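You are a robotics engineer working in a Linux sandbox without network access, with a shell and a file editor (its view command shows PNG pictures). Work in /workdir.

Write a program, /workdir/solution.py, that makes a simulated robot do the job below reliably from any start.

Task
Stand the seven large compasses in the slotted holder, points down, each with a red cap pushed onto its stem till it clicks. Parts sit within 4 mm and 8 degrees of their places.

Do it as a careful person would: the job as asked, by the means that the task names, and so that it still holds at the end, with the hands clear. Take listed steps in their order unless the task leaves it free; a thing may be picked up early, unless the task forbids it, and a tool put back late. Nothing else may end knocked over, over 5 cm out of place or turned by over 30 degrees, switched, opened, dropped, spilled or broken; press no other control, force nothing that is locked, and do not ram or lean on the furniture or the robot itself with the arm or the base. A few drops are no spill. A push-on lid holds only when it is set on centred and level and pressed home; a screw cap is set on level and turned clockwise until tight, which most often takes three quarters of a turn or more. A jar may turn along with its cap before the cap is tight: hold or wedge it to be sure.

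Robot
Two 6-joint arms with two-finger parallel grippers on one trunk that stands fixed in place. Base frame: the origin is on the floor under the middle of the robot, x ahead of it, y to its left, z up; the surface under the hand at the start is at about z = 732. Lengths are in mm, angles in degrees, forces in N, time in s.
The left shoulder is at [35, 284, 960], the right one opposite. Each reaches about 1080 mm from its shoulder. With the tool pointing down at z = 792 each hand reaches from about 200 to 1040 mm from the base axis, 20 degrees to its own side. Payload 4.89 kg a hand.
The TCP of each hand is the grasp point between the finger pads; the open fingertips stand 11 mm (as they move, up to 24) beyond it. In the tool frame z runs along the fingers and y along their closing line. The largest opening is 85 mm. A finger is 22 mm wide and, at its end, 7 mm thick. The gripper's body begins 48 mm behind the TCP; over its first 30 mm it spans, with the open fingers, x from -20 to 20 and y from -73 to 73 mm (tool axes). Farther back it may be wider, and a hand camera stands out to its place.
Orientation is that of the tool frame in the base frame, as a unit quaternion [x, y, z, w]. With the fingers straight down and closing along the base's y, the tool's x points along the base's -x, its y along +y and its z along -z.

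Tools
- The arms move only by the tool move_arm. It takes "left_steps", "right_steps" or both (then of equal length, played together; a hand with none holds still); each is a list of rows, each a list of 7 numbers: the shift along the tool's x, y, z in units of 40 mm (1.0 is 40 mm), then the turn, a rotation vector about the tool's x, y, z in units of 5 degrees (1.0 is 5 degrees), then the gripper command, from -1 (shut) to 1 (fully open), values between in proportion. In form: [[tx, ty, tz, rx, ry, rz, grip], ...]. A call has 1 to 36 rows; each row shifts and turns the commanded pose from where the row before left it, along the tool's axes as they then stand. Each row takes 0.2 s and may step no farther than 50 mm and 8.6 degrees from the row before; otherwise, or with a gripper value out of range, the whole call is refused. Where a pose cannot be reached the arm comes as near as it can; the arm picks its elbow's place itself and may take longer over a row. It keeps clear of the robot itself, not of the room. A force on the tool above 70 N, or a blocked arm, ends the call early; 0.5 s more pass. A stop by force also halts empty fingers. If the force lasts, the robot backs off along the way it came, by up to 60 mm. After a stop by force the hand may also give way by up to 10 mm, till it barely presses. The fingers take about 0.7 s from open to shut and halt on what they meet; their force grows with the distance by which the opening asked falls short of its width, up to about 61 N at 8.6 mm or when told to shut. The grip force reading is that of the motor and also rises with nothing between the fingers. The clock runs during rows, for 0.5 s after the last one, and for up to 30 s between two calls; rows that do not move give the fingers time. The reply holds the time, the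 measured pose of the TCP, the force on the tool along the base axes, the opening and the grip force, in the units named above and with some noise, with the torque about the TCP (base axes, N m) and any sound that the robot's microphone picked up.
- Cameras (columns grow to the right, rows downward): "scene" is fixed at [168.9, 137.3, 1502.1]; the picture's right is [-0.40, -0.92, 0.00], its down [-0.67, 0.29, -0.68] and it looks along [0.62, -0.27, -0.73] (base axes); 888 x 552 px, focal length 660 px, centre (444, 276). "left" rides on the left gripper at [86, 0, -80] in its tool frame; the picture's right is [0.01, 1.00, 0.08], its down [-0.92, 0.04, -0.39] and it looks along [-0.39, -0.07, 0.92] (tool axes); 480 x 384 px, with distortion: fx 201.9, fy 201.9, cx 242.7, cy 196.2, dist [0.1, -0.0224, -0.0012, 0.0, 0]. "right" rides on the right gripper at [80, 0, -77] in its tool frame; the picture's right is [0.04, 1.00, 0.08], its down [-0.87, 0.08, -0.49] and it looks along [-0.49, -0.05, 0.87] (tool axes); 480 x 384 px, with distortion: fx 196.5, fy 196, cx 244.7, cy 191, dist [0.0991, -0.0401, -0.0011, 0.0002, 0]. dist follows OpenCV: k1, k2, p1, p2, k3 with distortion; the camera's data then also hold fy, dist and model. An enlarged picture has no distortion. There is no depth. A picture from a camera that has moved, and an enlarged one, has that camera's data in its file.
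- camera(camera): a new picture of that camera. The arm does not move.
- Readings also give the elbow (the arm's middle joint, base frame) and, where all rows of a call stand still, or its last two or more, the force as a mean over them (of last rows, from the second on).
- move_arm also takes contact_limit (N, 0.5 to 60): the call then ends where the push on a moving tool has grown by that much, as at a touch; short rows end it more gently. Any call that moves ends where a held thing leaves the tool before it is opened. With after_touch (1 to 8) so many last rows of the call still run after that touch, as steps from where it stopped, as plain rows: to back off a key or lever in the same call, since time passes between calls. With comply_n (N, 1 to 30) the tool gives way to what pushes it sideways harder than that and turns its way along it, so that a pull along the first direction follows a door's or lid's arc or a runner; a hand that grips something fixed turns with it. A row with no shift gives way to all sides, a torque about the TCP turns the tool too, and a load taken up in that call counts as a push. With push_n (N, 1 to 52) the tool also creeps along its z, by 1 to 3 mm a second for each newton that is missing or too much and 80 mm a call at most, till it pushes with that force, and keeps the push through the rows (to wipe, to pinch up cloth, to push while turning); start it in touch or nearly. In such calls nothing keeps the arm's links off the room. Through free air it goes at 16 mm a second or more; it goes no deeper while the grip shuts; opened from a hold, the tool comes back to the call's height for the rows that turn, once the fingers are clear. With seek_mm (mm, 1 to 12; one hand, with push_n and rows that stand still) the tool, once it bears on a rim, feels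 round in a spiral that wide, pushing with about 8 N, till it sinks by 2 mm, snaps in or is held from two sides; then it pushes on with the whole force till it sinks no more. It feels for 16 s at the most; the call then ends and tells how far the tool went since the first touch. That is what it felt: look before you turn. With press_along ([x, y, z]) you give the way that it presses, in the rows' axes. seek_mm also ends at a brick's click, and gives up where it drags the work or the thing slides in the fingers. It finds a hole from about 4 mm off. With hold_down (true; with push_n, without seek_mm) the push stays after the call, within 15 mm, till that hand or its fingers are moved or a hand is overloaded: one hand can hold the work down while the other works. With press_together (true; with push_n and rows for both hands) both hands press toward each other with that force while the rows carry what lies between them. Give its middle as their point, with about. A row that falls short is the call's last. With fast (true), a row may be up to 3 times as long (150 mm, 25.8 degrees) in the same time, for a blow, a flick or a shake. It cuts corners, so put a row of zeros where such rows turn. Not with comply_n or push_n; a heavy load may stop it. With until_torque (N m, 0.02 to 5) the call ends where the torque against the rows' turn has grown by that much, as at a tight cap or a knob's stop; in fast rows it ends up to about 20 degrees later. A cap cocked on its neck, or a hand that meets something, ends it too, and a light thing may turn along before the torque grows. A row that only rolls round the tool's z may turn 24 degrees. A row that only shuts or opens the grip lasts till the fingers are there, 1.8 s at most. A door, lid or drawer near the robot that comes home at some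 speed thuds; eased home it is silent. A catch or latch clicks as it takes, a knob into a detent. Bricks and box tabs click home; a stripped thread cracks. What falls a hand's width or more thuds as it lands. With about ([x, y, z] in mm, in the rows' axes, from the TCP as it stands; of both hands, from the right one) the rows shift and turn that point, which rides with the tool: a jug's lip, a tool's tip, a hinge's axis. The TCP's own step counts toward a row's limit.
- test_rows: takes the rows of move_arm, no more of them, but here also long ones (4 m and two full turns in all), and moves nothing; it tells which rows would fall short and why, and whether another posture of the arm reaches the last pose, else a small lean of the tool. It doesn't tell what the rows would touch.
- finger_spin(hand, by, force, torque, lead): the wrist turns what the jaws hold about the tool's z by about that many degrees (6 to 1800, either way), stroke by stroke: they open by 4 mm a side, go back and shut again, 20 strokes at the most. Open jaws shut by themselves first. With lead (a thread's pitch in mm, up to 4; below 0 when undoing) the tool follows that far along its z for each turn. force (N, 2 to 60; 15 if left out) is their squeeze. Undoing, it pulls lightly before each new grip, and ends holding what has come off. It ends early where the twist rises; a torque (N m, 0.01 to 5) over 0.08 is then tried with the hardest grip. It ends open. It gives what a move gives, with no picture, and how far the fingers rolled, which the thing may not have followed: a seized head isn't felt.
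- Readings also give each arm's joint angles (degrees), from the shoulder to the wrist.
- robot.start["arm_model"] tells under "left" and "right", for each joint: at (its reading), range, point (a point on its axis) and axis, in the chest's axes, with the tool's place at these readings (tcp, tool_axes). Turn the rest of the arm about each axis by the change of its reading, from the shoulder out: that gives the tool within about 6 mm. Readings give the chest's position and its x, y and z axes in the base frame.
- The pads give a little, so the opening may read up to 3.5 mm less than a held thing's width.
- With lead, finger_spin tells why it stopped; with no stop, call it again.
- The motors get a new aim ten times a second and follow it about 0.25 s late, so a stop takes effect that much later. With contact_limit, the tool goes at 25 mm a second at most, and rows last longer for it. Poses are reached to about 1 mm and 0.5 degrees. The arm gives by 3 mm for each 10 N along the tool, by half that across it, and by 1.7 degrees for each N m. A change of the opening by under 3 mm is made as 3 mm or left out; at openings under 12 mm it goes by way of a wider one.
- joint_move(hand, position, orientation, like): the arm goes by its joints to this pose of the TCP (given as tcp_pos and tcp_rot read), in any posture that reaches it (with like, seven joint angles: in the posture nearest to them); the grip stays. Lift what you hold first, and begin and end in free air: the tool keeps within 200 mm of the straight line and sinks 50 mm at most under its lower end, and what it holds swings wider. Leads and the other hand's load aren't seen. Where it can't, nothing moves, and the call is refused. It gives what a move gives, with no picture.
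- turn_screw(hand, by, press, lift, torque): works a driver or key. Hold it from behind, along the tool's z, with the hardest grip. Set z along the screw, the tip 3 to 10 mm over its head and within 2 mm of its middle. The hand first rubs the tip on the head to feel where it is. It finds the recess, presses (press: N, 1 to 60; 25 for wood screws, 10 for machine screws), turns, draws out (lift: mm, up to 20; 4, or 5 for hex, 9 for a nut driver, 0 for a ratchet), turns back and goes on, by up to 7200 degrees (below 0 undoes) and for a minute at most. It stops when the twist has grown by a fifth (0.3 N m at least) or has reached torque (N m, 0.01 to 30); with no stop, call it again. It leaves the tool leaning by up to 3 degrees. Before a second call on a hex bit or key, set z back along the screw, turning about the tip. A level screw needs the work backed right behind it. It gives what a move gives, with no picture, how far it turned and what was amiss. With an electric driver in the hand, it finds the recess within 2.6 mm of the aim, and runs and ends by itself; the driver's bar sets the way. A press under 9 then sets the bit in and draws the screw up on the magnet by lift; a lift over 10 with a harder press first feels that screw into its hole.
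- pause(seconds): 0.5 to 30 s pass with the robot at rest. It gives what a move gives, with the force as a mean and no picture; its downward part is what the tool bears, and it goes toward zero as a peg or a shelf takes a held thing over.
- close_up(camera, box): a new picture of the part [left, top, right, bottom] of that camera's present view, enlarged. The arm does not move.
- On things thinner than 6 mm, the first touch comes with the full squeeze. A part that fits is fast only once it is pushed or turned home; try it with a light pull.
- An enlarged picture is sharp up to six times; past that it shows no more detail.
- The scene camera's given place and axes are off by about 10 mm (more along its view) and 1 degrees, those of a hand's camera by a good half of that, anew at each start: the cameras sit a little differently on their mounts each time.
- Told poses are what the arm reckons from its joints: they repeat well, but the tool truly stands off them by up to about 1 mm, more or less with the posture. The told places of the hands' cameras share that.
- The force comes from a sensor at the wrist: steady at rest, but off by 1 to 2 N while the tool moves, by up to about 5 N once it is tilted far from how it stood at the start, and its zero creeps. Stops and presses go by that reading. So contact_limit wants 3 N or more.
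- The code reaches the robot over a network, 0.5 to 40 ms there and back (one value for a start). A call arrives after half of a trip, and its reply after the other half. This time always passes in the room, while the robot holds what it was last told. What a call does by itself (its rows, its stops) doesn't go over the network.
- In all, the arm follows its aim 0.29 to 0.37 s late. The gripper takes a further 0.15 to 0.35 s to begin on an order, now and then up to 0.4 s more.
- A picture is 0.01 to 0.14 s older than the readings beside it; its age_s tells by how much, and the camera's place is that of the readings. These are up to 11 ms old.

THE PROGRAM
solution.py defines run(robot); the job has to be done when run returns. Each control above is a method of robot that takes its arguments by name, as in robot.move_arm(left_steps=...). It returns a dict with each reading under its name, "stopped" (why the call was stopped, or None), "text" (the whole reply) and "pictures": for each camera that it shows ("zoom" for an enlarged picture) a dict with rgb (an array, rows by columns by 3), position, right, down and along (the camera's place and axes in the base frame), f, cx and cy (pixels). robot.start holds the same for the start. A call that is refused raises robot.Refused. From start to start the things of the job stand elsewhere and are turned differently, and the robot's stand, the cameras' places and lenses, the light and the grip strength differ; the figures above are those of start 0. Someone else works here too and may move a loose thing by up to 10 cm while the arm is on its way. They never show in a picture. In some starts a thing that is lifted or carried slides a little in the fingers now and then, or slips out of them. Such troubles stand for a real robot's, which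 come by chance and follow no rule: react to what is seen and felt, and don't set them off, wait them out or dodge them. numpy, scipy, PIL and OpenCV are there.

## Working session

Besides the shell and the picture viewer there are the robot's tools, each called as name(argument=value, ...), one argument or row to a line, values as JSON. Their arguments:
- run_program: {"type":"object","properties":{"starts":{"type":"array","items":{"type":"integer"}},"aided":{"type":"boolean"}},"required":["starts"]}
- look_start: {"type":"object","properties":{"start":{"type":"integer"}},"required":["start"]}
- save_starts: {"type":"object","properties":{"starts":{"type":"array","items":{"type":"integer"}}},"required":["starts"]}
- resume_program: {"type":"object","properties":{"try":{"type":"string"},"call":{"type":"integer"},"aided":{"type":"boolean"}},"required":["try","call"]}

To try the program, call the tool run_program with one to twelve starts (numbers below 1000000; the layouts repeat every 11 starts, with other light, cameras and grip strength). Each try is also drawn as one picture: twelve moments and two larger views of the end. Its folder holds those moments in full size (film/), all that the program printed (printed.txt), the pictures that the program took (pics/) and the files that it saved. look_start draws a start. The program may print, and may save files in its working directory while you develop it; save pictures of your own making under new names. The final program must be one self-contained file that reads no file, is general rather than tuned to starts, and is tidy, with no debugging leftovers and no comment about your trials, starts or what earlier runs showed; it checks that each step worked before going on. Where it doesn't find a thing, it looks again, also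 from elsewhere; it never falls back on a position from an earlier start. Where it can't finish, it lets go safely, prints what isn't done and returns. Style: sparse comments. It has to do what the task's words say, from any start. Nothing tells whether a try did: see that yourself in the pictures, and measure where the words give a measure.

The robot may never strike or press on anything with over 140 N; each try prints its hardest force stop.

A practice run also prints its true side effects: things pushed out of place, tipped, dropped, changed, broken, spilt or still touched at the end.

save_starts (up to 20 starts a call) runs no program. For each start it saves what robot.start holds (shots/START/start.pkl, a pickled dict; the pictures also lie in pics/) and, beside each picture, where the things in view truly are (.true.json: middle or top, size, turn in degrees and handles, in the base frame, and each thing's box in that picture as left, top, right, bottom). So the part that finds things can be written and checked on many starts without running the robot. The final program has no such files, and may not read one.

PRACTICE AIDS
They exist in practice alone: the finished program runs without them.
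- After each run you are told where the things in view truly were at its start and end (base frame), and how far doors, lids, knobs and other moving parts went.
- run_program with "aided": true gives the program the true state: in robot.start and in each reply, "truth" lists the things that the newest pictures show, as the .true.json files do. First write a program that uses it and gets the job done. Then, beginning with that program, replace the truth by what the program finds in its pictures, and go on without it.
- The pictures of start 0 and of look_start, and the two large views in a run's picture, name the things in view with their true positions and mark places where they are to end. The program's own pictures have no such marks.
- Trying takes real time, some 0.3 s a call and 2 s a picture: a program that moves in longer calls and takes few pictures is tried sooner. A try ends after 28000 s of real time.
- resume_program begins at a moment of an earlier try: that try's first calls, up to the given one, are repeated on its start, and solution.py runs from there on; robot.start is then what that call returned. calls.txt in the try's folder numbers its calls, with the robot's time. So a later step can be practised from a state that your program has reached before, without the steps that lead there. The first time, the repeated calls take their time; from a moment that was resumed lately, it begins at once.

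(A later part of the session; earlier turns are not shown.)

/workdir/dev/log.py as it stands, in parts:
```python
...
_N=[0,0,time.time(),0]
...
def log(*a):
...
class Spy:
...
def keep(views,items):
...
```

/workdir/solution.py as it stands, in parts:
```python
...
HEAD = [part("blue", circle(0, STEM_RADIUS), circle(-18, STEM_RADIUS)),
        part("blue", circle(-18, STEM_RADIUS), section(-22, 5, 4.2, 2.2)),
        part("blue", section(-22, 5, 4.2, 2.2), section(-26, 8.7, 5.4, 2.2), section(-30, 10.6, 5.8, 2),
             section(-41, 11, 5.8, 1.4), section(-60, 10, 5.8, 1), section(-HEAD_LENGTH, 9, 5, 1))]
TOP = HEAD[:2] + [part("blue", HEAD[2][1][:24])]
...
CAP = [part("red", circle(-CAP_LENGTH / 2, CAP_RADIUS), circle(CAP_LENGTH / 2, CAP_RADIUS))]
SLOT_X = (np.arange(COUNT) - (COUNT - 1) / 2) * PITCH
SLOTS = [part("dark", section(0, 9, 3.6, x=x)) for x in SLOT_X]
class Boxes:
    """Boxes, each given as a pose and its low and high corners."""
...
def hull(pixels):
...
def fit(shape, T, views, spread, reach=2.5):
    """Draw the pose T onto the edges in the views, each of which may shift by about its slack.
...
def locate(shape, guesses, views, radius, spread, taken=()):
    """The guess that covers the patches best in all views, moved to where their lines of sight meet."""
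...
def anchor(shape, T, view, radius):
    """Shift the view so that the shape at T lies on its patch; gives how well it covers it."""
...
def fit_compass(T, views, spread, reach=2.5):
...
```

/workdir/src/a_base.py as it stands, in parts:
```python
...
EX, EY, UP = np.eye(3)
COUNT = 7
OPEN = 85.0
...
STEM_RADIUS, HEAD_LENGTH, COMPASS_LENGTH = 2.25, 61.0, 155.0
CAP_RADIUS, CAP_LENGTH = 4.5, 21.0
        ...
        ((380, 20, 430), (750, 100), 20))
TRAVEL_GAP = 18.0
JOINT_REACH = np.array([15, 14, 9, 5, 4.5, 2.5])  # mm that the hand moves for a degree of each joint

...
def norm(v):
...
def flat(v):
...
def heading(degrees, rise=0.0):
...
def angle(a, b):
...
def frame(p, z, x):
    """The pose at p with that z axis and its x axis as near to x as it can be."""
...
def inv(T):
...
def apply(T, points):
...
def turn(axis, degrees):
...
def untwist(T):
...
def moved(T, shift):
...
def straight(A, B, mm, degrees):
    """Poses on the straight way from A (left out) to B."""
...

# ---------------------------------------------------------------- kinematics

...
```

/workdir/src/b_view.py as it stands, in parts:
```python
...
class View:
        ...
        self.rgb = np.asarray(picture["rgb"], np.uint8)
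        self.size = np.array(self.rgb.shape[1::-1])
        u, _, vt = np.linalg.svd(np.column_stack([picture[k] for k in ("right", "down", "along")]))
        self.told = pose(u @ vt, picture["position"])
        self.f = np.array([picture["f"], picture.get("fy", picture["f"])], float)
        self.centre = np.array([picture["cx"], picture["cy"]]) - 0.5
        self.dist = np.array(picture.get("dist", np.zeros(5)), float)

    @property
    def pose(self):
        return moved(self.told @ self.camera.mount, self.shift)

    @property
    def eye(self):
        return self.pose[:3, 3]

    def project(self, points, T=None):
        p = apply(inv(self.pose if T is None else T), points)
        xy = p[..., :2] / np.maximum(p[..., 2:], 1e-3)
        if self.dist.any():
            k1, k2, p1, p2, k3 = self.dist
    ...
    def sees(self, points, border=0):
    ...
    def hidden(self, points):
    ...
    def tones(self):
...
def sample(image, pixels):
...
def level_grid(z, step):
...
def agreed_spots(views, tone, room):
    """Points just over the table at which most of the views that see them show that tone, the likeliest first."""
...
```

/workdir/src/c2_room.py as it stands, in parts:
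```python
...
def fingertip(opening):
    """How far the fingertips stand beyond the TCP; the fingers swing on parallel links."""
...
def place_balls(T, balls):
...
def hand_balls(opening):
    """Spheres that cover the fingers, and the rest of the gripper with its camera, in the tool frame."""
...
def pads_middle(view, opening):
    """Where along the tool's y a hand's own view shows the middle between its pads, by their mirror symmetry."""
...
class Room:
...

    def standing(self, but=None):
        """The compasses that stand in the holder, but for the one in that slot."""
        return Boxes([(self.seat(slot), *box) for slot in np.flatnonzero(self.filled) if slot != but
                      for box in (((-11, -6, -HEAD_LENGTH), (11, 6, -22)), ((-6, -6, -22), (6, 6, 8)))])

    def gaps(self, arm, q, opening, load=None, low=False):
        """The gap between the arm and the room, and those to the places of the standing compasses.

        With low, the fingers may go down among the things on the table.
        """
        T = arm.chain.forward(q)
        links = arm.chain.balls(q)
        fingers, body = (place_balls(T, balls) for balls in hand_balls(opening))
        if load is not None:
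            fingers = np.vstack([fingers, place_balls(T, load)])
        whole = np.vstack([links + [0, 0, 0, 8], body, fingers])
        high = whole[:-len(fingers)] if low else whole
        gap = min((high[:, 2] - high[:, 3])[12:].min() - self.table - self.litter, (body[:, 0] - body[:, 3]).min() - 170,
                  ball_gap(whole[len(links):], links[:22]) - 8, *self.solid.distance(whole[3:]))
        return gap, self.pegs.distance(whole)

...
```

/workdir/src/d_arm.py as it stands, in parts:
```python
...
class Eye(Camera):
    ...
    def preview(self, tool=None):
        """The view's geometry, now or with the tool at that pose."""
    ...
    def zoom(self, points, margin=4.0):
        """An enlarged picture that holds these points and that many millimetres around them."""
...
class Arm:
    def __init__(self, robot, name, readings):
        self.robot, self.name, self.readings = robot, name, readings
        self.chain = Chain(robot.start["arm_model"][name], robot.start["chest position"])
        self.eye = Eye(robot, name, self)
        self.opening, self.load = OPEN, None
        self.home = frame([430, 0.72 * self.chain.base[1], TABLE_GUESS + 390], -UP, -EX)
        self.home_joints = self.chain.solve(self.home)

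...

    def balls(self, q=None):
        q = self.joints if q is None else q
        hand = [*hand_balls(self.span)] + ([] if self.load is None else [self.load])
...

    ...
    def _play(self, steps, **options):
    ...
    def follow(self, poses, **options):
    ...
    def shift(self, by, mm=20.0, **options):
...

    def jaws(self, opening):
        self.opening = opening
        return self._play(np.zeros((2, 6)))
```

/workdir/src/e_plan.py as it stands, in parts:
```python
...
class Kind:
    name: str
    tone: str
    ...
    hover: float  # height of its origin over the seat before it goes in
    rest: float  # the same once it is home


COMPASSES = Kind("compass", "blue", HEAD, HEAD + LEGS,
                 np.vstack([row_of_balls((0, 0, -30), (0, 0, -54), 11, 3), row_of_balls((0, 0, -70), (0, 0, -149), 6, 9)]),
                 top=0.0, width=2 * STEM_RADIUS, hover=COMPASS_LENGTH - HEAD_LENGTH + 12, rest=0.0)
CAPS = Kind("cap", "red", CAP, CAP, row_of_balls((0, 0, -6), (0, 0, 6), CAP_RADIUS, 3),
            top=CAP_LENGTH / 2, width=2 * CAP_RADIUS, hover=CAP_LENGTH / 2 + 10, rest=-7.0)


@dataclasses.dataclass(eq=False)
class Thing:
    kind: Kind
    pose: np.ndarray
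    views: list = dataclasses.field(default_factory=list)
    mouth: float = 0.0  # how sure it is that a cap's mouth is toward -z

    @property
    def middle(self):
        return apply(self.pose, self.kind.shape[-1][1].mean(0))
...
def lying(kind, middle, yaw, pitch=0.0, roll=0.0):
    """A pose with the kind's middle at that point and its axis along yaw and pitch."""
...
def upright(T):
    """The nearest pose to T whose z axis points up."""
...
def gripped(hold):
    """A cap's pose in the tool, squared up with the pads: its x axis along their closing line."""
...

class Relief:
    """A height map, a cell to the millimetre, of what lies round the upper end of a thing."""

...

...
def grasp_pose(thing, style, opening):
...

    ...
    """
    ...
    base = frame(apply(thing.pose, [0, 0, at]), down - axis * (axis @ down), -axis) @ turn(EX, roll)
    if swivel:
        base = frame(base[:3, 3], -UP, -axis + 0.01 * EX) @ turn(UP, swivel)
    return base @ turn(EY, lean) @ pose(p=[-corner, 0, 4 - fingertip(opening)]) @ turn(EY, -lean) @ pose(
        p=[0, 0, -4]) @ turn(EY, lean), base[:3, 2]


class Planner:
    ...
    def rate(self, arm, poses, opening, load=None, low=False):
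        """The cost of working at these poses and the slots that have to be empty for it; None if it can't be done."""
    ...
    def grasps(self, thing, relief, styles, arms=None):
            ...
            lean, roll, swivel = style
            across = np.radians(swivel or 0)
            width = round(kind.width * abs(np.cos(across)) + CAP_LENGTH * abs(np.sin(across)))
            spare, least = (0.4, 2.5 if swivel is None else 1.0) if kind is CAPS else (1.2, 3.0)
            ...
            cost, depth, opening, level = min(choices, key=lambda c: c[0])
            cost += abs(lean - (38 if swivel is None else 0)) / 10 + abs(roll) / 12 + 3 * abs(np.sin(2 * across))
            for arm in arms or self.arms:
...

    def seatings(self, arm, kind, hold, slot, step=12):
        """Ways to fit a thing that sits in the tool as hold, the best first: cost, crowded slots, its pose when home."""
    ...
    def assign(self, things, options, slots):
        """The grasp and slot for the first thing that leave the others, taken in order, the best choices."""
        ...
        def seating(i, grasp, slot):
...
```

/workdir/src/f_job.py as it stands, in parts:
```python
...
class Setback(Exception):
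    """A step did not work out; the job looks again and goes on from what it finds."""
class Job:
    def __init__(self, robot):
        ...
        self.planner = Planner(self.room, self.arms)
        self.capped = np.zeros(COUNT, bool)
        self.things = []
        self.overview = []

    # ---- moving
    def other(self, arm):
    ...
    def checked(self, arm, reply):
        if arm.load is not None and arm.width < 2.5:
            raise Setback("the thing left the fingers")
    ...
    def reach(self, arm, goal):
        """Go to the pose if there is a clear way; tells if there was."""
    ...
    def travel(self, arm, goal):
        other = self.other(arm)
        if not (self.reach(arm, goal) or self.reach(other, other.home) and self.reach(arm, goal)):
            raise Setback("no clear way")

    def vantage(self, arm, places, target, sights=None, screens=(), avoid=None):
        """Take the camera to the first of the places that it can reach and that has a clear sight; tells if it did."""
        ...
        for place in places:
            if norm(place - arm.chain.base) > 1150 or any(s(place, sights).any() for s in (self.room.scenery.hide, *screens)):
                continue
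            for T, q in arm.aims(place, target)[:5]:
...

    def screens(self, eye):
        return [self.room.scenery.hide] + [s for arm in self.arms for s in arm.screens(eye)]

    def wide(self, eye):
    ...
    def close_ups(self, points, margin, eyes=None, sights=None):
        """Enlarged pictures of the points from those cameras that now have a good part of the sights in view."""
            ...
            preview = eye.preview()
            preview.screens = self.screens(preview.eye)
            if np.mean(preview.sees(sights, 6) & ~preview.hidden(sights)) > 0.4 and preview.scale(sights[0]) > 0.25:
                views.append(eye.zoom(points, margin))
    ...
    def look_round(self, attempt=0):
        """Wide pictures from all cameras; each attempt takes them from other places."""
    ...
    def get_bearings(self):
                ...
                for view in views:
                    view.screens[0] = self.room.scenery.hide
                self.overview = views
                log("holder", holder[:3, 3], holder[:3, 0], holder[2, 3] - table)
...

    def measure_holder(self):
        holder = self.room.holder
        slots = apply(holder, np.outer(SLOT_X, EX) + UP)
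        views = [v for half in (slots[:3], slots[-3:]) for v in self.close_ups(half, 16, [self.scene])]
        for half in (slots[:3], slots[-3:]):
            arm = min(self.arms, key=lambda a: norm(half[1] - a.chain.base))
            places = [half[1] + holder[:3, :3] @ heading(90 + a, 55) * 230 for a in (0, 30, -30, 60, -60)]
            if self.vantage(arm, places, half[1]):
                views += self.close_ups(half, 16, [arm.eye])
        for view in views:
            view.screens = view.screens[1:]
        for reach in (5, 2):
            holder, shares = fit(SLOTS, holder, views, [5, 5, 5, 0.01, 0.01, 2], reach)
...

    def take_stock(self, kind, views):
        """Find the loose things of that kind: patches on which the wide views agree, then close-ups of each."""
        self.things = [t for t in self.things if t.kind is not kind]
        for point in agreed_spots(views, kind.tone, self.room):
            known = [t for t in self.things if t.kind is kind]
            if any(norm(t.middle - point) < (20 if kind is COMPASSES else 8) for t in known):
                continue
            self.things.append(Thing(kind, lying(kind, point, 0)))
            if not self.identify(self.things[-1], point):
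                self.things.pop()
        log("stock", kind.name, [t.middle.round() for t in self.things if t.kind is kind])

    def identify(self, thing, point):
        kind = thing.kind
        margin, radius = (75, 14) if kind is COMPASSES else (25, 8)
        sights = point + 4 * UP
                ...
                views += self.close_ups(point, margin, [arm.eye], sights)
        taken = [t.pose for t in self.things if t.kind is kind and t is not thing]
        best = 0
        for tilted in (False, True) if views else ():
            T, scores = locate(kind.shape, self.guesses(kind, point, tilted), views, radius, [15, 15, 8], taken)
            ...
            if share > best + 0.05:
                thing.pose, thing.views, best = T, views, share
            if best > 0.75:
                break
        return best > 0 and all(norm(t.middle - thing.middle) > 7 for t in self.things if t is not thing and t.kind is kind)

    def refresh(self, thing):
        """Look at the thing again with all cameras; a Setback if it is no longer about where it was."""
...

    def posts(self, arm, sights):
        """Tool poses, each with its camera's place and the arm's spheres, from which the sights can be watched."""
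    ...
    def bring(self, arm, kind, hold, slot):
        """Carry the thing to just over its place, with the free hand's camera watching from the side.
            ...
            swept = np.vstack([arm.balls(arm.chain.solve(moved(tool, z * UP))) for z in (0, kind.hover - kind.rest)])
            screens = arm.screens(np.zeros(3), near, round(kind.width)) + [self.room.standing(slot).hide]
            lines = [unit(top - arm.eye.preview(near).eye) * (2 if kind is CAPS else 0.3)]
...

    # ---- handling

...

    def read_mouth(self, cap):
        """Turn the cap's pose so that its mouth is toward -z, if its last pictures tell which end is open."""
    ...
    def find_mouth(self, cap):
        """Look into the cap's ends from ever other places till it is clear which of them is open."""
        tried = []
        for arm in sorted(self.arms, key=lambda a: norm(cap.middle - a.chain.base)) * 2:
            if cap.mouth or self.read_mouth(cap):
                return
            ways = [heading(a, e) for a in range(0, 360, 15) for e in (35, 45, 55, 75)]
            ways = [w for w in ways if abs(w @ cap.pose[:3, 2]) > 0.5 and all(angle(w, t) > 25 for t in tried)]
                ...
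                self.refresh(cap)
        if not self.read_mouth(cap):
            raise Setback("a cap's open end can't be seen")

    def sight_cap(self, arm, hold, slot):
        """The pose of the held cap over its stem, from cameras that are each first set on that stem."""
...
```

```bash
cd /workdir && cp -r src /workdir/dev/src_ctx2 && python - <<'E'
s=open('src/f_job.py').read()

s=s.replace('''        self.capped = np.zeros(COUNT, bool)
        self.things = []
        self.overview = []
''','''        self.capped, self.clicked = np.zeros((2, COUNT), bool)
        self.things, self.overview, self.haunts, self.tried = [], [], [], []
''')

s=s.replace('''        if arm.load is not None and arm.width < 2.5:''','''        if arm.held and arm.width < 2.5:''')

s=s.replace('''            if norm(place - arm.chain.base) > 1150 or any(s(place, sights).any() for s in (self.room.scenery.hide, *screens)):
''','''            if norm(place - arm.chain.base) > 1150 or any(s(place, sights).any() for s in self.room.screens(sights[0])):
''')
s=s.replace('''    def vantage(self, arm, places, target, sights=None, screens=(), avoid=None):''','''    def vantage(self, arm, places, target, sights=None):''')
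s=s.replace('''        other = self.other(arm)
        avoid = other.balls() if avoid is None else np.vstack([avoid, other.balls()])
''','''        avoid = self.other(arm).balls()
''')
s=s.replace('''    def screens(self, eye):
        return [self.room.scenery.hide] + [s for arm in self.arms for s in arm.screens(eye)]
''','''    def screens(self, eye, target=np.zeros(3)):
        return [s for arm in self.arms for s in arm.screens(eye)] + self.room.screens(target)
''')
s=s.replace('''            preview.screens = self.screens(preview.eye)
''','''            preview.screens = self.screens(preview.eye, sights[0])
''')
s=s.replace('''                    view.screens[0] = self.room.scenery.hide
''','''                    view.screens.append(self.room.scenery.hide)
''')
s=s.replace('''            view.screens = view.screens[1:]
''','''            view.screens.remove(self.room.scenery.hide)
''')
s=s.replace('''        for half in (slots[:3], slots[-3:]):
            arm = min(self.arms, key=lambda a: norm(half[1] - a.chain.base))
            places = [half[1] + holder[:3, :3] @ heading(90 + a, 55) * 230 for a in (0, 30, -30, 60, -60)]
            if self.vantage(arm, places, half[1]):
                views += self.close_ups(half, 16, [arm.eye])
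''','''        for half in (slots[:3], slots[-3:]):
            views += self.close_ups(half, 16, [self.face(half[1], 55, 230)])
''')
s=s.replace('''    def measure_holder(self):
''','''    def face(self, point, rise, distance):
        """Take the nearer hand's camera in front of that point of the holder; gives that camera."""
        arm = min(self.arms, key=lambda a: norm(point - a.chain.base))
        ways = [self.room.holder[:3, :3] @ heading(90 + a, rise) for a in (0, 30, -30, 60, -60)]
        self.vantage(arm, [point + way * distance for way in ways], point)
        return arm.eye

    def measure_holder(self):
''')

s=s.replace('''    def take_stock(self, kind, views):
        """Find the loose things of that kind: patches on which the wide views agree, then close-ups of each."""
        self.things = [t for t in self.things if t.kind is not kind]
        for point in agreed_spots(views, kind.tone, self.room):
            known = [t for t in self.things if t.kind is kind]
            if any(norm(t.middle - point) < (20 if kind is COMPASSES else 8) for t in known):
                continue
            self.things.append(Thing(kind, lying(kind, point, 0)))
            if not self.identify(self.things[-1], point):
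                self.things.pop()
        log("stock", kind.name, [t.middle.round() for t in self.things if t.kind is kind])

    def identify(self, thing, point):
        kind = thing.kind
''','''    def loose(self, kind):
        return [t for t in self.things if t.kind is kind]

    def take_stock(self, kind, wanted):
        """Find that many loose things of that kind: patches on which the wide views agree, then close-ups of each."""
        self.things = [t for t in self.things if t.kind is not kind]
        for point in agreed_spots(self.overview, kind.tone, self.room) if wanted else ():
            known = self.loose(kind)
            if len(known) < wanted and all(norm(t.middle - point) > (20 if kind is COMPASSES else 8) for t in known):
                self.identify(kind, point)
        self.haunts += [end for t in self.loose(kind) for end in t.ends]
        log("stock", kind.name, [t.middle.round() for t in self.loose(kind)])

    def identify(self, kind, point):
        """Note the thing that lies at about that point, if close-ups show one."""
        thing = None
''')
s=s.replace('''        taken = [t.pose for t in self.things if t.kind is kind and t is not thing]
        best = 0
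''','''        taken = [t.pose for t in self.loose(kind)]
        best = 0
''')
s=s.replace('''                thing.pose, thing.views, best = T, views, share
''','''                thing, best = Thing(kind, T, views), share
''')
s=s.replace('''        return best > 0 and all(norm(t.middle - thing.middle) > 7 for t in self.things if t is not thing and t.kind is kind)
''','''        if thing and all(norm(t.middle - thing.middle) > 7 for t in self.loose(kind)):
            self.things.append(thing)
''')
s=s.replace('''        taken = [t.pose for t in self.things if t.kind is kind and t is not thing]
        T, scores''','''        taken = [t.pose for t in self.loose(kind) if t is not thing]
        T, scores''')

mouth=s[s.index('    def read_mouth'):s.index('    def sight_cap')]
head=s[:s.index('    def posts(')]
posts=s[s.index('    def posts('):s.index('    # ---- handling')]
posts=posts.replace("+ [self.room.standing(slot).hide]","+ [self.room.standing(top).hide]")

tail='''    def inspect(self, slot):
        """Note whether a compass stands in the slot, and whether it wears a cap."""
        seat = self.room.seat(slot)
        views = self.close_ups(apply(seat, np.outer([-55, -35, -10, 10], UP)), 12)
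        if not views:
            return
        T, scores = locate(HEAD[2:], [seat], views, 6, [4, 4, 4])
        T, shares = fit(HEAD[2:], T, views, [3, 3, 3, 3, 3, 6])
        self.room.filled[slot] = np.any((scores > 0.4) & (shares > 0.45))
        log("  inspect", slot, [v.camera.name[0] for v in views], scores, shares, untwist(inv(seat) @ T))
        head = T
        T, scores = locate(CAP, [T @ pose(p=[0, 0, CAPS.rest + z]) for z in range(0, 19, 3)], views, 2, [1, 1, 1])
        T, shares = fit(CAP, T, views, [1, 1, 3, 2, 2, 0.01])
        self.capped[slot] = self.room.filled[slot] and np.any((scores > 0.4) & (shares > 0.45))
        self.clicked[slot] &= self.capped[slot] and T[2, 3] - head[2, 3] < CAPS.rest + 2.5
        log("    cap", scores, shares, untwist(inv(head) @ T), self.room.filled[slot], self.capped[slot], self.clicked[slot])
        keep(views, [(HEAD[2:], head), (CAP, T)])

    def inspect_holder(self):
        for slots in np.array_split(np.arange(COUNT), 2):
            self.face(self.room.seat(slots[1])[:3, 3], 25, 280)
            for slot in slots:
                self.inspect(slot)

    # ---- handling

    def relief(self, thing):
        return Relief(thing, [t for t in self.things if t is not thing], self.room.table)

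    def grasps(self, thing, styles):
        """Grasps of those styles, the best first; those like one that was tried on it in vain cost more."""
        grasps = self.planner.grasps(thing, self.relief(thing), styles)
        for place, tool in self.tried:
            for grasp in grasps if norm(place - thing.middle) < 6 else ():
                grasp.cost += 3 + 8 * np.exp(-(norm(untwist(inv(tool) @ grasp.tool)[3:]) / 18) ** 2)
        return sorted(grasps, key=lambda g: g.cost)

    def take(self, thing, grasp):
        """Pick the thing up."""
        arm, kind = grasp.arm, thing.kind
        self.tried.append((thing.middle, grasp.tool))
        arm.jaws(grasp.opening)
        self.travel(arm, grasp.ready)
        self.refresh(thing)
        again = self.planner.grasps(thing, self.relief(thing), [grasp.style], [arm])
        if not again:
            raise Setback("no room for the fingers")
        grasp = again[0]
        if grasp.opening != arm.opening:
            arm.jaws(grasp.opening)
        offset = -next((v.shift for v in thing.views if v.camera is arm.eye), np.zeros(3))
        tool = moved(grasp.tool, offset)
        above = moved(tool, -(grasp.depth + 9) * grasp.inward)
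        arm.exit = [grasp.ready]
        self.checked(arm, arm.line(above, 10))
        arm.exit = [above, grasp.ready]
        feel = 2.0 if kind is CAPS and grasp.depth < 6 else 0.0
        near = moved(tool, -3 * grasp.inward)
        reply = arm.follow(straight(above, near, 2, 2) + straight(near, moved(tool, feel * grasp.inward), 0.7, 2), contact_limit=3.5)
        depth = grasp.depth + (arm.pose[:3, 3] - tool[:3, 3]) @ grasp.inward
        log("take", kind.name, arm.name, grasp.style, grasp.opening, "depth", grasp.depth, depth, bool(reply["stopped"]), arm.force, offset)
        if reply["stopped"]:
            if depth < min(grasp.depth - 2.2, 2.0):
                raise Setback("the fingers met something")
            arm.shift(-0.7 * grasp.inward)
        arm.jaws(0)
        hold = inv(moved(arm.pose, -offset)) @ thing.pose
        hold[1, 3] = 0
        low, high = (6, 24) if kind is CAPS and grasp.style[2] is not None else (kind.width - 2.2, kind.width + 1.6)
        log("  width", arm.width, arm.force)
        if not low < arm.width < high:
            arm.jaws(grasp.opening)
            raise Setback(f"the fingers missed the {kind.name}")
        arm.held = Held(kind, hold, arm.pose)
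        self.things.remove(thing)
        lifted = moved(arm.pose, 14 * UP)
        arm.exit = [lifted, moved(lifted, -30 * tool[:3, 2])]
        self.withdraw(arm)
        self.glance(arm)

    def withdraw(self, arm):
        """Back out of a tight place by the way that was noted for it."""
        way, arm.exit = [arm.pose] + arm.exit, []
        if len(way) > 1:
            self.checked(arm, arm.follow(through(way, 6, 4)))

    def release(self, arm):
        arm.held = None
        arm.jaws(arm.span + 12)
        arm.exit = [moved(arm.pose, -22 * arm.pose[:3, 2] + 12 * UP)]
        self.withdraw(arm)

    def find_held(self, arm, views, refine):
        """The held thing's pose; if the views don't show it as it was held, it is sought as it may have slid."""
        kind, pivot = arm.held.kind, pose(p=[0, 0, fingertip(arm.span) - 4])
        for swings, radius in (((0, -8, 8), 6), (range(-70, 71, 5), 12)) if views else ():
            guesses = [arm.pose @ pivot @ turn(EY, a) @ inv(pivot) @ arm.held.pose for a in swings]
            T, scores = locate(kind.shape[-2:], guesses, views, radius, [radius / 2] * 3)
            T, shares = refine(T)
            log("  held", [v.camera.name[0] for v in views], scores, shares, untwist(inv(arm.pose @ arm.held.pose) @ T))
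            if np.sum(shares > 0.5) >= min(2, len(views)) or kind is CAPS and np.any(shares > 0.6):
                return T
            keep(views, [(kind.solid, T)])
        raise Setback(f"the {kind.name} in the fingers does not show clearly")

    def glance(self, arm):
        """See by the hand's own camera whether a compass has swung in the fingers."""
        if arm.held.kind is COMPASSES:
            view = arm.eye.zoom(apply(arm.pose, [(0, 0, 20), (60, 0, 30), (0, 0, 85)]), 16)
            view.screens, view.slack = self.screens(view.eye), 0.3
            hold = inv(arm.pose) @ self.find_held(arm, [view], lambda T: fit(HEAD, T, [view], [2, 2, 4, 6, 4, 8]))
            if angle(hold[:3, 2], arm.held.pose[:3, 2]) > 6:
                arm.held.pose = hold

    def put_down(self, arm):
        """Lay what the hand holds on a bare part of the table, where it can be taken well; else where it came from."""
        held = arm.held
        spots = bare_spots(self.overview, self.room, self.haunts, self.things)
        tools = itertools.chain(self.planner.layings(arm, spots), [held.source])
        tool = next((T for T in tools if self.reach(arm, moved(T, 30 * UP))), None)
        if tool is None:
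            raise Setback(f"no place to lay the {held.kind.name}")
        arm.exit = [moved(tool, 30 * UP)]
        arm.follow(straight(arm.pose, moved(tool, 5 * UP), 3, 2) + straight(moved(tool, 5 * UP), moved(tool, -2 * UP), 0.7, 2),
                   contact_limit=3.5)
        point = Thing(held.kind, arm.pose @ held.pose).middle
        log("put down", point, arm.pose[2, 3] - tool[2, 3], tool is held.source)
        self.release(arm)
        self.identify(held.kind, point)

''' + posts + '''    # ---- compasses

    def sight_compass(self, arm, slot):
        """Correct the hold of the compass over its slot, from all cameras, each checked against the slots it sees."""
        mouth = apply(self.room.holder, [SLOT_X[slot], 0, 1])
        line = apply(arm.pose @ arm.held.pose, np.outer([-20, -50, -90, -140], UP))
        views = self.close_ups([*line, mouth], 14, [e for e in self.eyes if e is not arm.eye])
        for view in views:
            if fit(SLOTS, self.room.holder, [view], [0.01] * 6)[1][0] > 0.5:
                view.slack = 0.05
            else:
                view.shift = np.zeros(3)
        views += self.close_ups(line, 14, [arm.eye], line[:2])
        arm.held.pose = inv(arm.pose) @ self.find_held(arm, views, lambda T: fit_compass(T, views, [3, 3, 3, 5, 5, 5]))

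    def stand(self, arm, slot):
        """Put the held compass into the slot."""
        home = self.bring(arm, COMPASSES, arm.held.pose, slot)
        entry = COMPASS_LENGTH - HEAD_LENGTH

        def at(height):
            return moved(home, height * UP) @ inv(arm.held.pose)

        for attempt in range(8):
            self.sight_compass(arm, slot)
            off = inv(moved(home, COMPASSES.hover * UP)) @ arm.pose @ arm.held.pose
            log("  off", apply(off, -145 * UP)[:2], untwist(off))
            if max(norm(apply(off, -145 * UP)[:2]), norm(untwist(off)[3:])) < 1.5 + 0.2 * attempt:
                arm.exit = [at(COMPASSES.hover)]
                self.checked(arm, arm.line(at(entry + 3), 5, 2))
                way = straight(at(entry + 3), at(entry - 25), 1.2, 2), straight(at(entry - 25), at(5), 4, 2) + straight(at(5), at(-2), 0.8, 2)
                for poses in way:
                    if arm.follow(poses, contact_limit=3.5 + 0.2 * attempt)["stopped"]:
                        break
                height = arm.pose[2, 3] - at(0)[2, 3]
                log("  down", height, arm.force)
                if height < 3.5 or arm.width < 2.5:
                    self.room.filled[slot] = True
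                    self.release(arm)
                    return self.inspect(slot)
            self.checked(arm, arm.line(at(COMPASSES.hover), 5, 2))
            arm.exit = []
        raise Setback("the compass does not go into its slot")

    # ---- caps

''' + mouth + '''    def sight_cap(self, arm, slot):
        """Correct the hold of the cap over its stem, from cameras that are each first set on that stem."""
        arm.held.pose, stem = gripped(arm.held.pose), self.room.seat(slot)
        T = arm.pose @ arm.held.pose
        sights = [*apply(stem, np.outer([-14, -3], UP)), apply(T, -CAP_LENGTH / 2 * UP)]
        views = self.close_ups([apply(stem, -34 * UP), apply(T, 5 * UP)], 10, sights=sights)
        views = [view for view in views if anchor(TOP, stem, view, 7) > 0.3]
        if views:
            stem, _ = fit(HEAD, stem, views, [0.01, 0.01, 0.01, 1, 1, 4], 1.5)
            stem, shares = fit(HEAD[:2], stem, views, [0.01] * 6, 0.7)
            log("  stem", [v.camera.name[0] for v in views], shares, untwist(inv(self.room.seat(slot)) @ stem)[3:], [v.shift for v in views])
            views = [v for v, share in zip(views, shares) if share > 0.5]
        for view in views:
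            view.slack = 0.02

        def refine(T):
            across = 2
            for own in (v for v in views if v.camera is arm.eye):
                hold, across = inv(own.tool) @ T, 0.01
                hold[1, 3] = pads_middle(own, arm.span) + own.shift @ own.tool[:3, 1]
                T = own.tool @ hold
            return fit(CAP, T, views, [across, 3, 3, 6, 0.01, 0.01])

        arm.held.pose = inv(arm.pose) @ self.find_held(arm, views, refine)
        keep(views, [(HEAD, stem), (CAP, arm.pose @ arm.held.pose)])

    def hook(self, arm, slot):
        """Hang the tilted cap's rim over the stem, draw it against the stem and right it; tells if it went on."""
        top, R = self.room.seat(slot)[:3, 3], upright(arm.pose @ arm.held.pose)[:3, :3]
        from_mouth = pose(p=[0, 0, CAP_LENGTH / 2]) @ inv(arm.held.pose)
        for way in np.array([-EY, EY, EX, -EX]) @ self.room.holder[:3, :3].T:
            keys = [pose(turn(np.cross(UP, way), tilt)[:3, :3] @ R, top + out * way + z * UP) @ from_mouth for out, z, tilt in HOOK]
            rating = self.planner.rate(arm, keys, arm.span)
            if rating and not np.delete(rating[1] & self.room.filled, slot).any():
                break
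        else:
            raise Setback("no room to tilt the cap")
        self.checked(arm, arm.line(keys[0], 4, 4))
        free = arm.force
        arm.exit = [moved(keys[-1], 14 * UP)]
        self.checked(arm, arm.follow(through(keys, 1, 1.5) + keys[-1:]))
        log("  hook", way, arm.pose[:3, 3] - keys[-1][:3, 3], arm.force - free)
        return self.press(arm, slot, arm.held.pose, free, -2.5)

    def press(self, arm, slot, hold, free, least):
        """Push the cap down till it clicks, then ease off; tells if it is on the stem.

        It is pushed gently as long as its mouth is higher than least over the stem's top.
        """
        top = self.room.seat(slot)[2, 3]
        for _ in range(30):
            height, force = apply(arm.pose @ hold, -CAP_LENGTH / 2 * UP)[2] - top, (arm.force - free)[2]
            limit = PRESS_FORCE if height < least else 8
            if self.clicked[slot] or force > limit or height < -23:
                break
            reply = self.checked(arm, arm.nudge(-np.clip((PRESS_FORCE + 5 - force) / 7, 1, 3) * UP))
            self.clicked[slot] = height < -10 and "snap" in reply["text"]
            log("   press", height, arm.force - free, arm.width)
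        while (arm.force - free)[2] > 4:
            self.checked(arm, arm.nudge(max(1, (arm.force - free)[2] / 5) * UP))
        return height < least, force

    def cap_on(self, arm, slot):
        """Push the held cap onto the stem in that slot."""
        self.bring(arm, CAPS, arm.held.pose, slot)
        hover = self.room.seat(slot)[:3, 3] + CAPS.hover * UP
        for _ in range(8):
            self.sight_cap(arm, slot)
            T = arm.pose @ arm.held.pose
            log("  off", T[:3, 3] - hover, angle(T[:3, 2], UP))
            if norm(T[:3, 3] - hover) < 3 and angle(T[:3, 2], UP) < 4:
                if self.hook(arm, slot)[0]:
                    self.capped[slot] = True
                    self.release(arm)
                    return self.inspect(slot)
                self.withdraw(arm)
            else:
                self.checked(arm, arm.line(pose(upright(T)[:3, :3], hover) @ inv(arm.held.pose), 5, 3))
        raise Setback("the cap does not go onto its stem")

    def press_home(self, slot):
        """Press a cap that has not clicked from above, with the shut fingers."""
        ways = [(seating[0] + (90 - lean) / 20, arm, hold) for lean in (90, 65, 45) for hold in [under_fingers(lean)]
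                for arm in self.arms for seating in self.planner.seatings(arm, CAPS, hold, slot)[:1]]
        if not ways:
            raise Setback("a cap can't be reached to press it home")
        _, arm, hold = min(ways, key=lambda way: way[0])
        arm.jaws(0)
        self.bring(arm, CAPS, hold, slot)
        arm.exit = [arm.pose]
        on, force = self.press(arm, slot, hold, arm.force, -2.5)
        self.clicked[slot] |= on and force > PRESS_FORCE
        self.withdraw(arm)
        self.inspect(slot)

    # ---- the whole

    def fit_one(self, kind, slots):
        """Fit one loose thing of that kind, or else move one to where it can be taken better."""
        things = self.loose(kind)
        if kind is CAPS:
            things = [cap for cap in things if self.find_mouth(cap)]
        options = {thing: [g for g in self.grasps(thing, kind.fitting) if g.cost < 20] for thing in things}
        log("options", [(t.middle.round()[:2], len(o), o and o[0].cost) for t, o in options.items()])
        things = sorted((t for t in things if options[t]), key=lambda t: (
            options[t][0].cost if kind is CAPS else apply(inv(self.room.holder), t.middle)[1]))
        for _ in things:
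            grasp, slot = self.planner.assign(things, [options[t] for t in things], slots)
            if grasp:
                log("PLAN", things[0].middle, grasp.arm.name, grasp.style, grasp.cost, "slot", slot)
                self.take(things[0], grasp)
                return (self.stand if kind is COMPASSES else self.cap_on)(grasp.arm, slot)
            things = things[1:] + things[:1]
        ways = [(grasp, thing) for thing in self.loose(kind) for grasp in self.grasps(thing, kind.moving + kind.fitting)[:1]]
        if not ways:
            raise Setback(f"no {kind.name} is found that can be taken")
        grasp, thing = min(ways, key=lambda way: way[0].cost)
        log("MOVE", thing.middle, grasp.arm.name, grasp.style, grasp.cost)
        self.take(thing, grasp)
        self.put_down(grasp.arm)

    def progress(self):
        return self.room.filled.sum() + self.capped.sum() + self.clicked.sum()

    def work(self):
        """Go on step by step till all is done or several steps in a row have brought nothing."""
        filled, history = self.room.filled, []
        self.take_stock(COMPASSES, np.sum(~filled))
        self.take_stock(CAPS, np.sum(~self.capped))
        while not self.clicked.all() and history.count(self.progress()) < 3:
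            history.append(self.progress())
            if not filled.all():
                self.fit_one(COMPASSES, np.flatnonzero(~filled))
            elif np.any(self.capped & ~self.clicked):
                self.press_home(np.argmax(self.capped & ~self.clicked))
            else:
                self.fit_one(CAPS, np.flatnonzero(~self.capped))

    def clear_hands(self):
        for arm in self.arms:
            if arm.held and arm.width < 2.5:
                arm.held = None
            self.withdraw(arm)
        for arm in sorted(self.arms, key=lambda a: a.held is not None):
            if arm.held:
                self.put_down(arm)
            self.travel(arm, arm.home)
            arm.jaws(OPEN)

    def run(self):
        best, idle, trouble = 0, 0, "the holder was not found"
        for attempt in itertools.count() if self.get_bearings() else ():
            try:
                if attempt:
                    self.clear_hands()
                    self.inspect_holder()
                    self.clear_hands()
                    if self.clicked.all() or idle > PATIENCE:
                        break
                    self.overview = self.look_round(idle)
                self.work()
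            except (Setback, self.robot.Refused) as setback:
                trouble = setback
                log("SETBACK", setback, traceback.format_exc().split("\\n")[-6:-1])
                if idle > PATIENCE + 2:
                    break
            best, idle = max(best, self.progress()), 0 if self.progress() > best else idle + 1
        if self.clicked.all():
            print("Done: seven compasses stand in the holder, each with its cap clicked on.")
        else:
            print(f"Not done: {np.sum(~self.room.filled)} slots are empty and {np.sum(~self.clicked)} caps are not clicked on ({trouble}).")


def run(robot):
    Job(robot).run()
'''
s=head+tail
s=s.replace('''            if cap.mouth or self.read_mouth(cap):
                return
''','''            if cap.mouth or self.read_mouth(cap):
                return True
''').replace('''        if not self.read_mouth(cap):
            raise Setback("a cap's open end can't be seen")
''','''        return self.read_mouth(cap)
''').replace('''which of them is open."""''','''which of them is open; tells if it is."""''')
open('src/f_job.py','w').write(s)

s=open('src/a_base.py').read()
s=s.replace('''TRAVEL_GAP = 18.0
''','''# The way of a cap's mouth onto a stem: how far to the side of its top, how high, and the cap's tilt.
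HOOK = ((1.6, 2, 14), (1.6, -2, 14), (-8, -2.5, 14), (-5, -3, 5), (0, -4, 0))
PRESS_FORCE = 54.0
PATIENCE = 4
TRAVEL_GAP = 18.0
''').replace('''# ---------------------------------------------------------------- kinematics''','''def through(poses, mm, degrees):
    return [T for A, B in zip(poses, poses[1:]) for T in straight(A, B, mm, degrees)]


# ---------------------------------------------------------------- kinematics''')
open('src/a_base.py','w').write(s)

s=open('src/b_view.py').read()
s+='''

def bare_spots(views, room, haunts, things):
    """Points of the table near where things have lain, and how far the bare table reaches round each."""
    step = 5
    grid = level_grid(room.table, step)
    points, votes = grid.reshape(-1, 3), 0
    for view in views:
        shown = view.sees(points) & ~view.hidden(points)
        red, blue, wood, light = (sample(view.tones[k], view.project(grid)).ravel() for k in ("red", "blue", "wood", "light"))
        bare = (np.max([red, blue, wood], 0) < 0.06) & (light > np.median(view.tones["light"]) - 0.5)
        votes = votes + shown * np.where(bare, 1, -2)
    rim = np.float32(haunts)[hull(np.array(haunts)[:, :2]), :2]
    free = (votes > 0) & [cv2.pointPolygonTest(rim, (x, y), True) > -50 for x, y, _ in points]
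    for thing in things:
        free &= cdist(flat(points), flat(np.linspace(*thing.ends, 9))).min(1) > 12
    clear = ndimage.distance_transform_edt(np.pad(free.reshape(grid.shape[:2]), 1))[1:-1, 1:-1] * step
    return np.dstack([grid, clear])
'''
open('src/b_view.py','w').write(s)

s=open('src/c2_room.py').read()
old=s[s.index('    def standing'):s.index('    def gaps')]
s=s.replace(old,'''    def standing(self, target):
        """The compasses that stand in the holder, but for one at the target."""
        seats = [self.seat(slot) for slot in np.flatnonzero(self.filled)]
        return Boxes([(seat, *box) for seat in seats if norm((seat[:3, 3] - target) * [1, 1, 0.2]) > 20
                      for box in (((-11, -6, -HEAD_LENGTH), (11, 6, -22)), ((-6, -6, -22), (6, 6, 8)),
                                  ((-6, -3, -145), (6, 3, -85)))])

    def screens(self, target):
        return [self.scenery.hide, self.standing(target).hide]

''')
open('src/c2_room.py','w').write(s)

s=open('src/d_arm.py').read()
s=s.replace("self.opening, self.load = OPEN, None","self.opening, self.held, self.exit = OPEN, None, []")
s=s.replace('''    def balls(self, q=None):''','''    @property
    def load(self):
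        return self.held and place_balls(self.held.pose, self.held.kind.balls)

    def balls(self, q=None):''')
s=s.replace('''    def jaws(self''','''    def nudge(self, by):
        """Shift the commanded pose, which under load lies beyond the measured one."""
        return self._play([np.r_[by @ self.pose[:3, :3], 0, 0, 0], np.zeros(6)])

    def jaws(self''')
open('src/d_arm.py','w').write(s)

s=open('src/e_plan.py').read()
s=s.replace('''    rest: float  # the same once it is home
''','''    rest: float  # the same once it is home
    fitting: list  # grasp styles for fitting it
    moving: list  # and for only moving it
''')
s=s.replace('''hover=COMPASS_LENGTH - HEAD_LENGTH + 12, rest=0.0)''','''hover=COMPASS_LENGTH - HEAD_LENGTH + 12, rest=0.0,
                 fitting=list(itertools.product((12, 20, 28, 38, 48), range(-36, 37, 9), [None])),
                 moving=list(itertools.product((-40, -20, 0, 20, 40), [0], (0, 180))))''')
s=s.replace('''hover=CAP_LENGTH / 2 + 10, rest=-7.0)''','''hover=CAP_LENGTH / 2 + 10, rest=-7.0,
            fitting=list(itertools.product((0, 12, 25, 38, 48), range(-36, 37, 12), [None])),
            moving=list(itertools.product((-40, -20, 0, 20, 40), (-25, 0, 25), (0, 90, 180, 270))))''')
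s=s.replace('''@dataclasses.dataclass(eq=False)
class Grasp:''','''@dataclasses.dataclass(eq=False)
class Held:
    kind: Kind
    pose: np.ndarray  # in the tool frame
    source: np.ndarray  # the tool's pose when it was taken


@dataclasses.dataclass(eq=False)
class Grasp:''')
s=s.replace('''class Relief:''','''def under_fingers(lean):
    """The pose in the tool of a cap on whose top the shut fingers bear, pointing down by that angle."""
    up = -heading(0, lean)
    return frame([7 * (lean < 90), 0, fingertip(0) - 4] - (4 + CAP_LENGTH / 2) * up, up, EY)


class Relief:''')
s=s.replace('''    if swivel:
        base = frame(base[:3, 3], -UP, -axis + 0.01 * EX) @ turn(UP, swivel)
''','''    if swivel is not None:
        base = frame(base[:3, 3], -UP, -axis + 0.01 * EX) @ turn(UP, swivel) @ turn(EX, roll)
''')
s=s.replace('''            across = np.radians(swivel or 0)
''','''            across = np.radians(swivel or 0) * (abs(thing.pose[2, 2]) < 0.8)
            if roll and abs(np.sin(across)) > 0.5:
                continue
''')
s=s.replace(" + abs(roll) / 12 + 3 * abs(np.sin(2 * across))"," + abs(roll) / 12")
s=s.replace('''    def seatings(self''','''    def layings(self, arm, spots):
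        """Tool poses that lay the held thing level on the bare table, so that it can be taken for fitting."""
        kind, hold = arm.held.kind, arm.held.pose
        leans = [frame(np.zeros(3), -UP, -EX) @ turn(EY, a) for a in sorted(range(-50, 51, 2), key=abs)]
        level = min(leans, key=lambda T: max(0.02, abs((T @ hold)[2, 2])))
        roomy = spots[::4, ::4].reshape(-1, 4)
        roomy = sorted(roomy[roomy[:, 3] > 22], key=lambda s: norm(s[:3] - arm.pose[:3, 3]) - 10 * min(s[3], 50))
        for spot, yaw in itertools.product(roomy[:60], sorted(range(-150, 181, 30), key=abs)):
            T = turn(UP, yaw) @ level
            under = place_balls(T, np.vstack([hand_balls(arm.span)[0], arm.load * [1, 1, 1, 0] + [0, 0, 0, 5]]))
            T = moved(T, spot[:3] - flat(apply(T @ hold, kind.top * UP)) - (under[:, 2] - under[:, 3]).min() * UP)
            thing = Thing(kind, T @ hold)
            cells = (np.linspace(*thing.ends, 9)[:, :2] - spots[0, 0, :2]) / (spots[1, 1, :2] - spots[0, 0, :2])
            rating = ndimage.map_coordinates(spots[..., 3], cells.T, order=1).min() > 15 and self.rate(
                arm, [T, moved(T, 30 * UP)], arm.span + 12, arm.load, low=True)
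            if rating and rating[0] < 2 and not (rating[1] & self.room.filled).any():
                thing.pose = lying(kind, flat(thing.middle) + (spot[2] + 5.5) * UP, np.degrees(np.arctan2(*thing.pose[1::-1, 2])))
                if any(g.cost < 4 for g in self.grasps(thing, Relief(thing, [], spot[2]), [(38, 0, None)])):
                    yield T

    def seatings(self''')
open('src/e_plan.py','w').write(s)
E
cat > dev/full.py <<'E'
def run(robot):
    job=Job(Spy(robot))
    try: job.run()
    except Exception: print(traceback.format_exc()); log(traceback.format_exc())
    pickle.dump(([(e.mount,e.white) for e in job.eyes],job.room.holder,job.room),open('cal.pkl','wb'))
    log('real',time.time()-_N[2])
E
cat > build.sh <<'E'
#!/bin/bash
cd /workdir; cat src/*.py dev/log.py dev/${1:-full}.py > solution.py; python -m pyflakes solution.py 2>/dev/null | head; python -c "import ast;ast.parse(open('solution.py').read())"
E
chmod +x build.sh; ./build.sh; python -c "import solution"
```

```text
(no output)
```

run_program(
  starts=[0,1],
)

```text
start 0: the program crashed; ended at 1338 s after 1054 calls; force stops 0; side effects: none; picture: runs/020_start0/film.png
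truly, at the start (base frame, mm): large compass middle [988.0, -44.0, 750.0], turned 174.0 degrees; large compass middle [948.0, -63.0, 750.0], turned -7.0 degrees; large compass middle [888.0, -60.0, 750.0], turned -171.0 degrees; large compass middle [851.0, -52.0, 750.0], turned 178.0 degrees; large compass middle [818.0, -48.0, 750.0], turned -11.0 degrees; large compass middle [773.0, -36.0, 750.0], turned 173.0 degrees; large compass middle [726.0, -48.0, 750.0], turned 177.0 degrees; red cap middle [659.0, -26.0, 736.0], turned 152.0 degrees; red cap middle [776.0, -215.0, 736.0], turned 75.0 degrees; red cap middle [449.0, -103.0, 736.0], turned -83.0 degrees; red cap middle [575.0, -223.0, 736.0], turned 111.0 degrees; red cap middle [755.0, -254.0, 742.0], turned -48.0 degrees; red cap middle [513.0, -122.0, 742.0], turned 51.0 degrees; red cap middle [431.0, -282.0, 736.0], turned 93.0 degrees; leaflet middle [752.0, -470.0, 855.0], turned -174.0 degrees; peg board middle [579.0, -106.0, 737.0], turned 167.0 degrees
truly, at the end (base frame, mm): large compass middle [863.0, -280.0, 822.0], turned -177.0 degrees; large compass middle [593.0, -285.0, 822.0], turned 2.0 degrees; large compass middle [639.0, -284.0, 822.0], turned -179.0 degrees; large compass middle [683.0, -284.0, 822.0], turned 180.0 degrees; large compass middle [729.0, -283.0, 822.0], turned 2.0 degrees; large compass middle [773.0, -280.0, 822.0], turned -179.0 degrees; large compass middle [818.0, -281.0, 822.0], turned -179.0 degrees; red cap middle [657.0, -29.0, 736.0], turned -120.0 degrees; red cap middle [777.0, -217.0, 736.0], turned -15.0 degrees; red cap middle [449.0, -103.0, 736.0], turned -83.0 degrees; red cap middle [574.0, -223.0, 736.0], turned -160.0 degrees; red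 cap middle [755.0, -254.0, 742.0], turned -48.0 degrees; red cap middle [773.0, -280.0, 893.0], turned 98.0 degrees; red cap middle [431.0, -282.0, 736.0], turned 93.0 degrees; pencil leg middle [598.0, -285.0, 795.0], turned to 0.0 degrees (shut 0.0, open 60.0); pencil leg middle [635.0, -284.0, 795.0], turned to 0.0 degrees (shut 0.0, open 60.0)
truly, parts that move: pencil leg turns from 0 (shut) to 60 (open) degrees: -0 at the start, -0 to -0 on the way, -0 at the end; pencil leg turns from 0 (shut) to 60 (open) degrees: 0 at the start, 0 to 0 on the way, 0 at the end; pencil leg turns from 0 (shut) to 60 (open) degrees: -0 at the start, -0 to -0 on the way, 0 at the end; pencil leg turns from 0 (shut) to 60 (open) degrees: -0 at the start, -0 to -0 on the way, 0 at the end; pencil leg turns from 0 (shut) to 60 (open) degrees: -0 at the start, -0 to -0 on the way, -0 at the end; pencil leg turns from 0 (shut) to 60 (open) degrees: 0 at the start, 0 to 0 on the way, -0 at the end; pencil leg turns from 0 (shut) to 60 (open) degrees: 0 at the start, 0 to 0 on the way, 0 at the end; pencil leg turns from 0 (shut) to 60 (open) degrees: 0 at the start, 0 to 0 on the way, 0 at the end
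Not done: 0 slots are empty and 6 caps are not clicked on (no clear way).
Traceback (most recent call last):
  File "solution.py", line 2008, in run
    pickle.dump(([(e.mount,e.white) for e in job.eyes],job.room.holder,job.room),open('cal.pkl','wb'))
    ~~~~~~~~~~~^^^^^^^^^^^^^^^^^^^^^^^^^^^^^^^^^^^^^^^^^^^^^^^^^^^^^^^^^^^^^^^^^^^^^^^^^^^^^^^^^^^^^^^
_pickle.PicklingError: Can't pickle <class '<run_path>.Room'>: import of module '<run_path>' failed

start 1: the program crashed; ended at 1375 s after 1013 calls; force stops 0; side effects: none; picture: runs/020_start1/film.png
truly, at the start (base frame, mm): large compass middle [727.0, 326.0, 740.0], turned -79.0 degrees; large compass middle [740.0, 264.0, 740.0], turned 99.0 degrees; large compass middle [727.0, 225.0, 740.0], turned -85.0 degrees; large compass middle [727.0, 187.0, 740.0], turned -99.0 degrees; large compass middle [728.0, 148.0, 740.0], turned 77.0 degrees; large compass middle [695.0, 100.0, 740.0], turned -86.0 degrees; large compass middle [724.0, 58.0, 740.0], turned -98.0 degrees; red cap middle [665.0, -270.0, 725.0], turned -99.0 degrees; red cap middle [791.0, -315.0, 725.0], turned -69.0 degrees; red cap middle [669.0, -156.0, 725.0], turned -34.0 degrees; red cap middle [828.0, -76.0, 725.0], turned 54.0 degrees; red cap middle [773.0, -242.0, 731.0], turned 44.0 degrees; red cap middle [752.0, -17.0, 725.0], turned -117.0 degrees; red cap middle [690.0, -117.0, 731.0], turned 90.0 degrees; pencil leg middle [702.0, 317.0, 740.0], turned to 0.0 degrees (shut 0.0, open 60.0); pencil leg middle [713.0, 265.0, 740.0], turned to 0.0 degrees (shut 0.0, open 60.0)
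truly, at the end (base frame, mm): large compass middle [904.0, 81.0, 811.0], turned -87.0 degrees; large compass middle [900.0, -10.0, 811.0], turned 91.0 degrees; large compass middle [902.0, 35.0, 811.0], turned -84.0 degrees; large compass middle [897.0, -99.0, 811.0], turned -84.0 degrees; large compass middle [898.0, -54.0, 811.0], turned 87.0 degrees; large compass middle [697.0, 102.0, 740.0], turned -85.0 degrees; large compass middle [896.0, -144.0, 811.0], turned -90.0 degrees; red cap middle [665.0, -270.0, 725.0], turned -99.0 degrees; red cap middle [791.0, -315.0, 725.0], turned -69.0 degrees; red cap middle [669.0, -156.0, 725.0], turned -34.0 degrees; red cap middle [828.0, -76.0, 725.0], turned 54.0 degrees; red cap middle [773.0, -242.0, 731.0], turned 44.0 degrees; red cap middle [752.0, -17.0, 725.0], turned -117.0 degrees; red cap middle [690.0, -117.0, 731.0], turned 90.0 degrees
truly, parts that move: pencil leg turns from 0 (shut) to 60 (open) degrees: 0 at the start, 0 to 0 on the way, 0 at the end; pencil leg turns from 0 (shut) to 60 (open) degrees: 0 at the start, 0 to 0 on the way, 0 at the end; pencil leg turns from 0 (shut) to 60 (open) degrees: 0 at the start, 0 to 0 on the way, 0 at the end; pencil leg turns from 0 (shut) to 60 (open) degrees: 0 at the start, 0 to 0 on the way, 0 at the end; pencil leg turns from 0 (shut) to 60 (open) degrees: 0 at the start, 0 to 0 on the way, 0 at the end; pencil leg turns from 0 (shut) to 60 (open) degrees: 0 at the start, 0 to 0 on the way, 0 at the end; pencil leg turns from 0 (shut) to 60 (open) degrees: 0 at the start, 0 to 0 on the way, 0 at the end; pencil leg turns from 0 (shut) to 60 (open) degrees: 0 at the start, 0 to 0.6 on the way, 0.1 at the end
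Not done: 1 slots are empty and 7 caps are not clicked on (the compass in the fingers does not show clearly).
Traceback (most recent call last):
  File "solution.py", line 2008, in run
    pickle.dump(([(e.mount,e.white) for e in job.eyes],job.room.holder,job.room),open('cal.pkl','wb'))
    ~~~~~~~~~~~^^^^^^^^^^^^^^^^^^^^^^^^^^^^^^^^^^^^^^^^^^^^^^^^^^^^^^^^^^^^^^^^^^^^^^^^^^^^^^^^^^^^^^^
_pickle.PicklingError: Can't pickle <class '<run_path>.Room'>: import of module '<run_path>' failed
```

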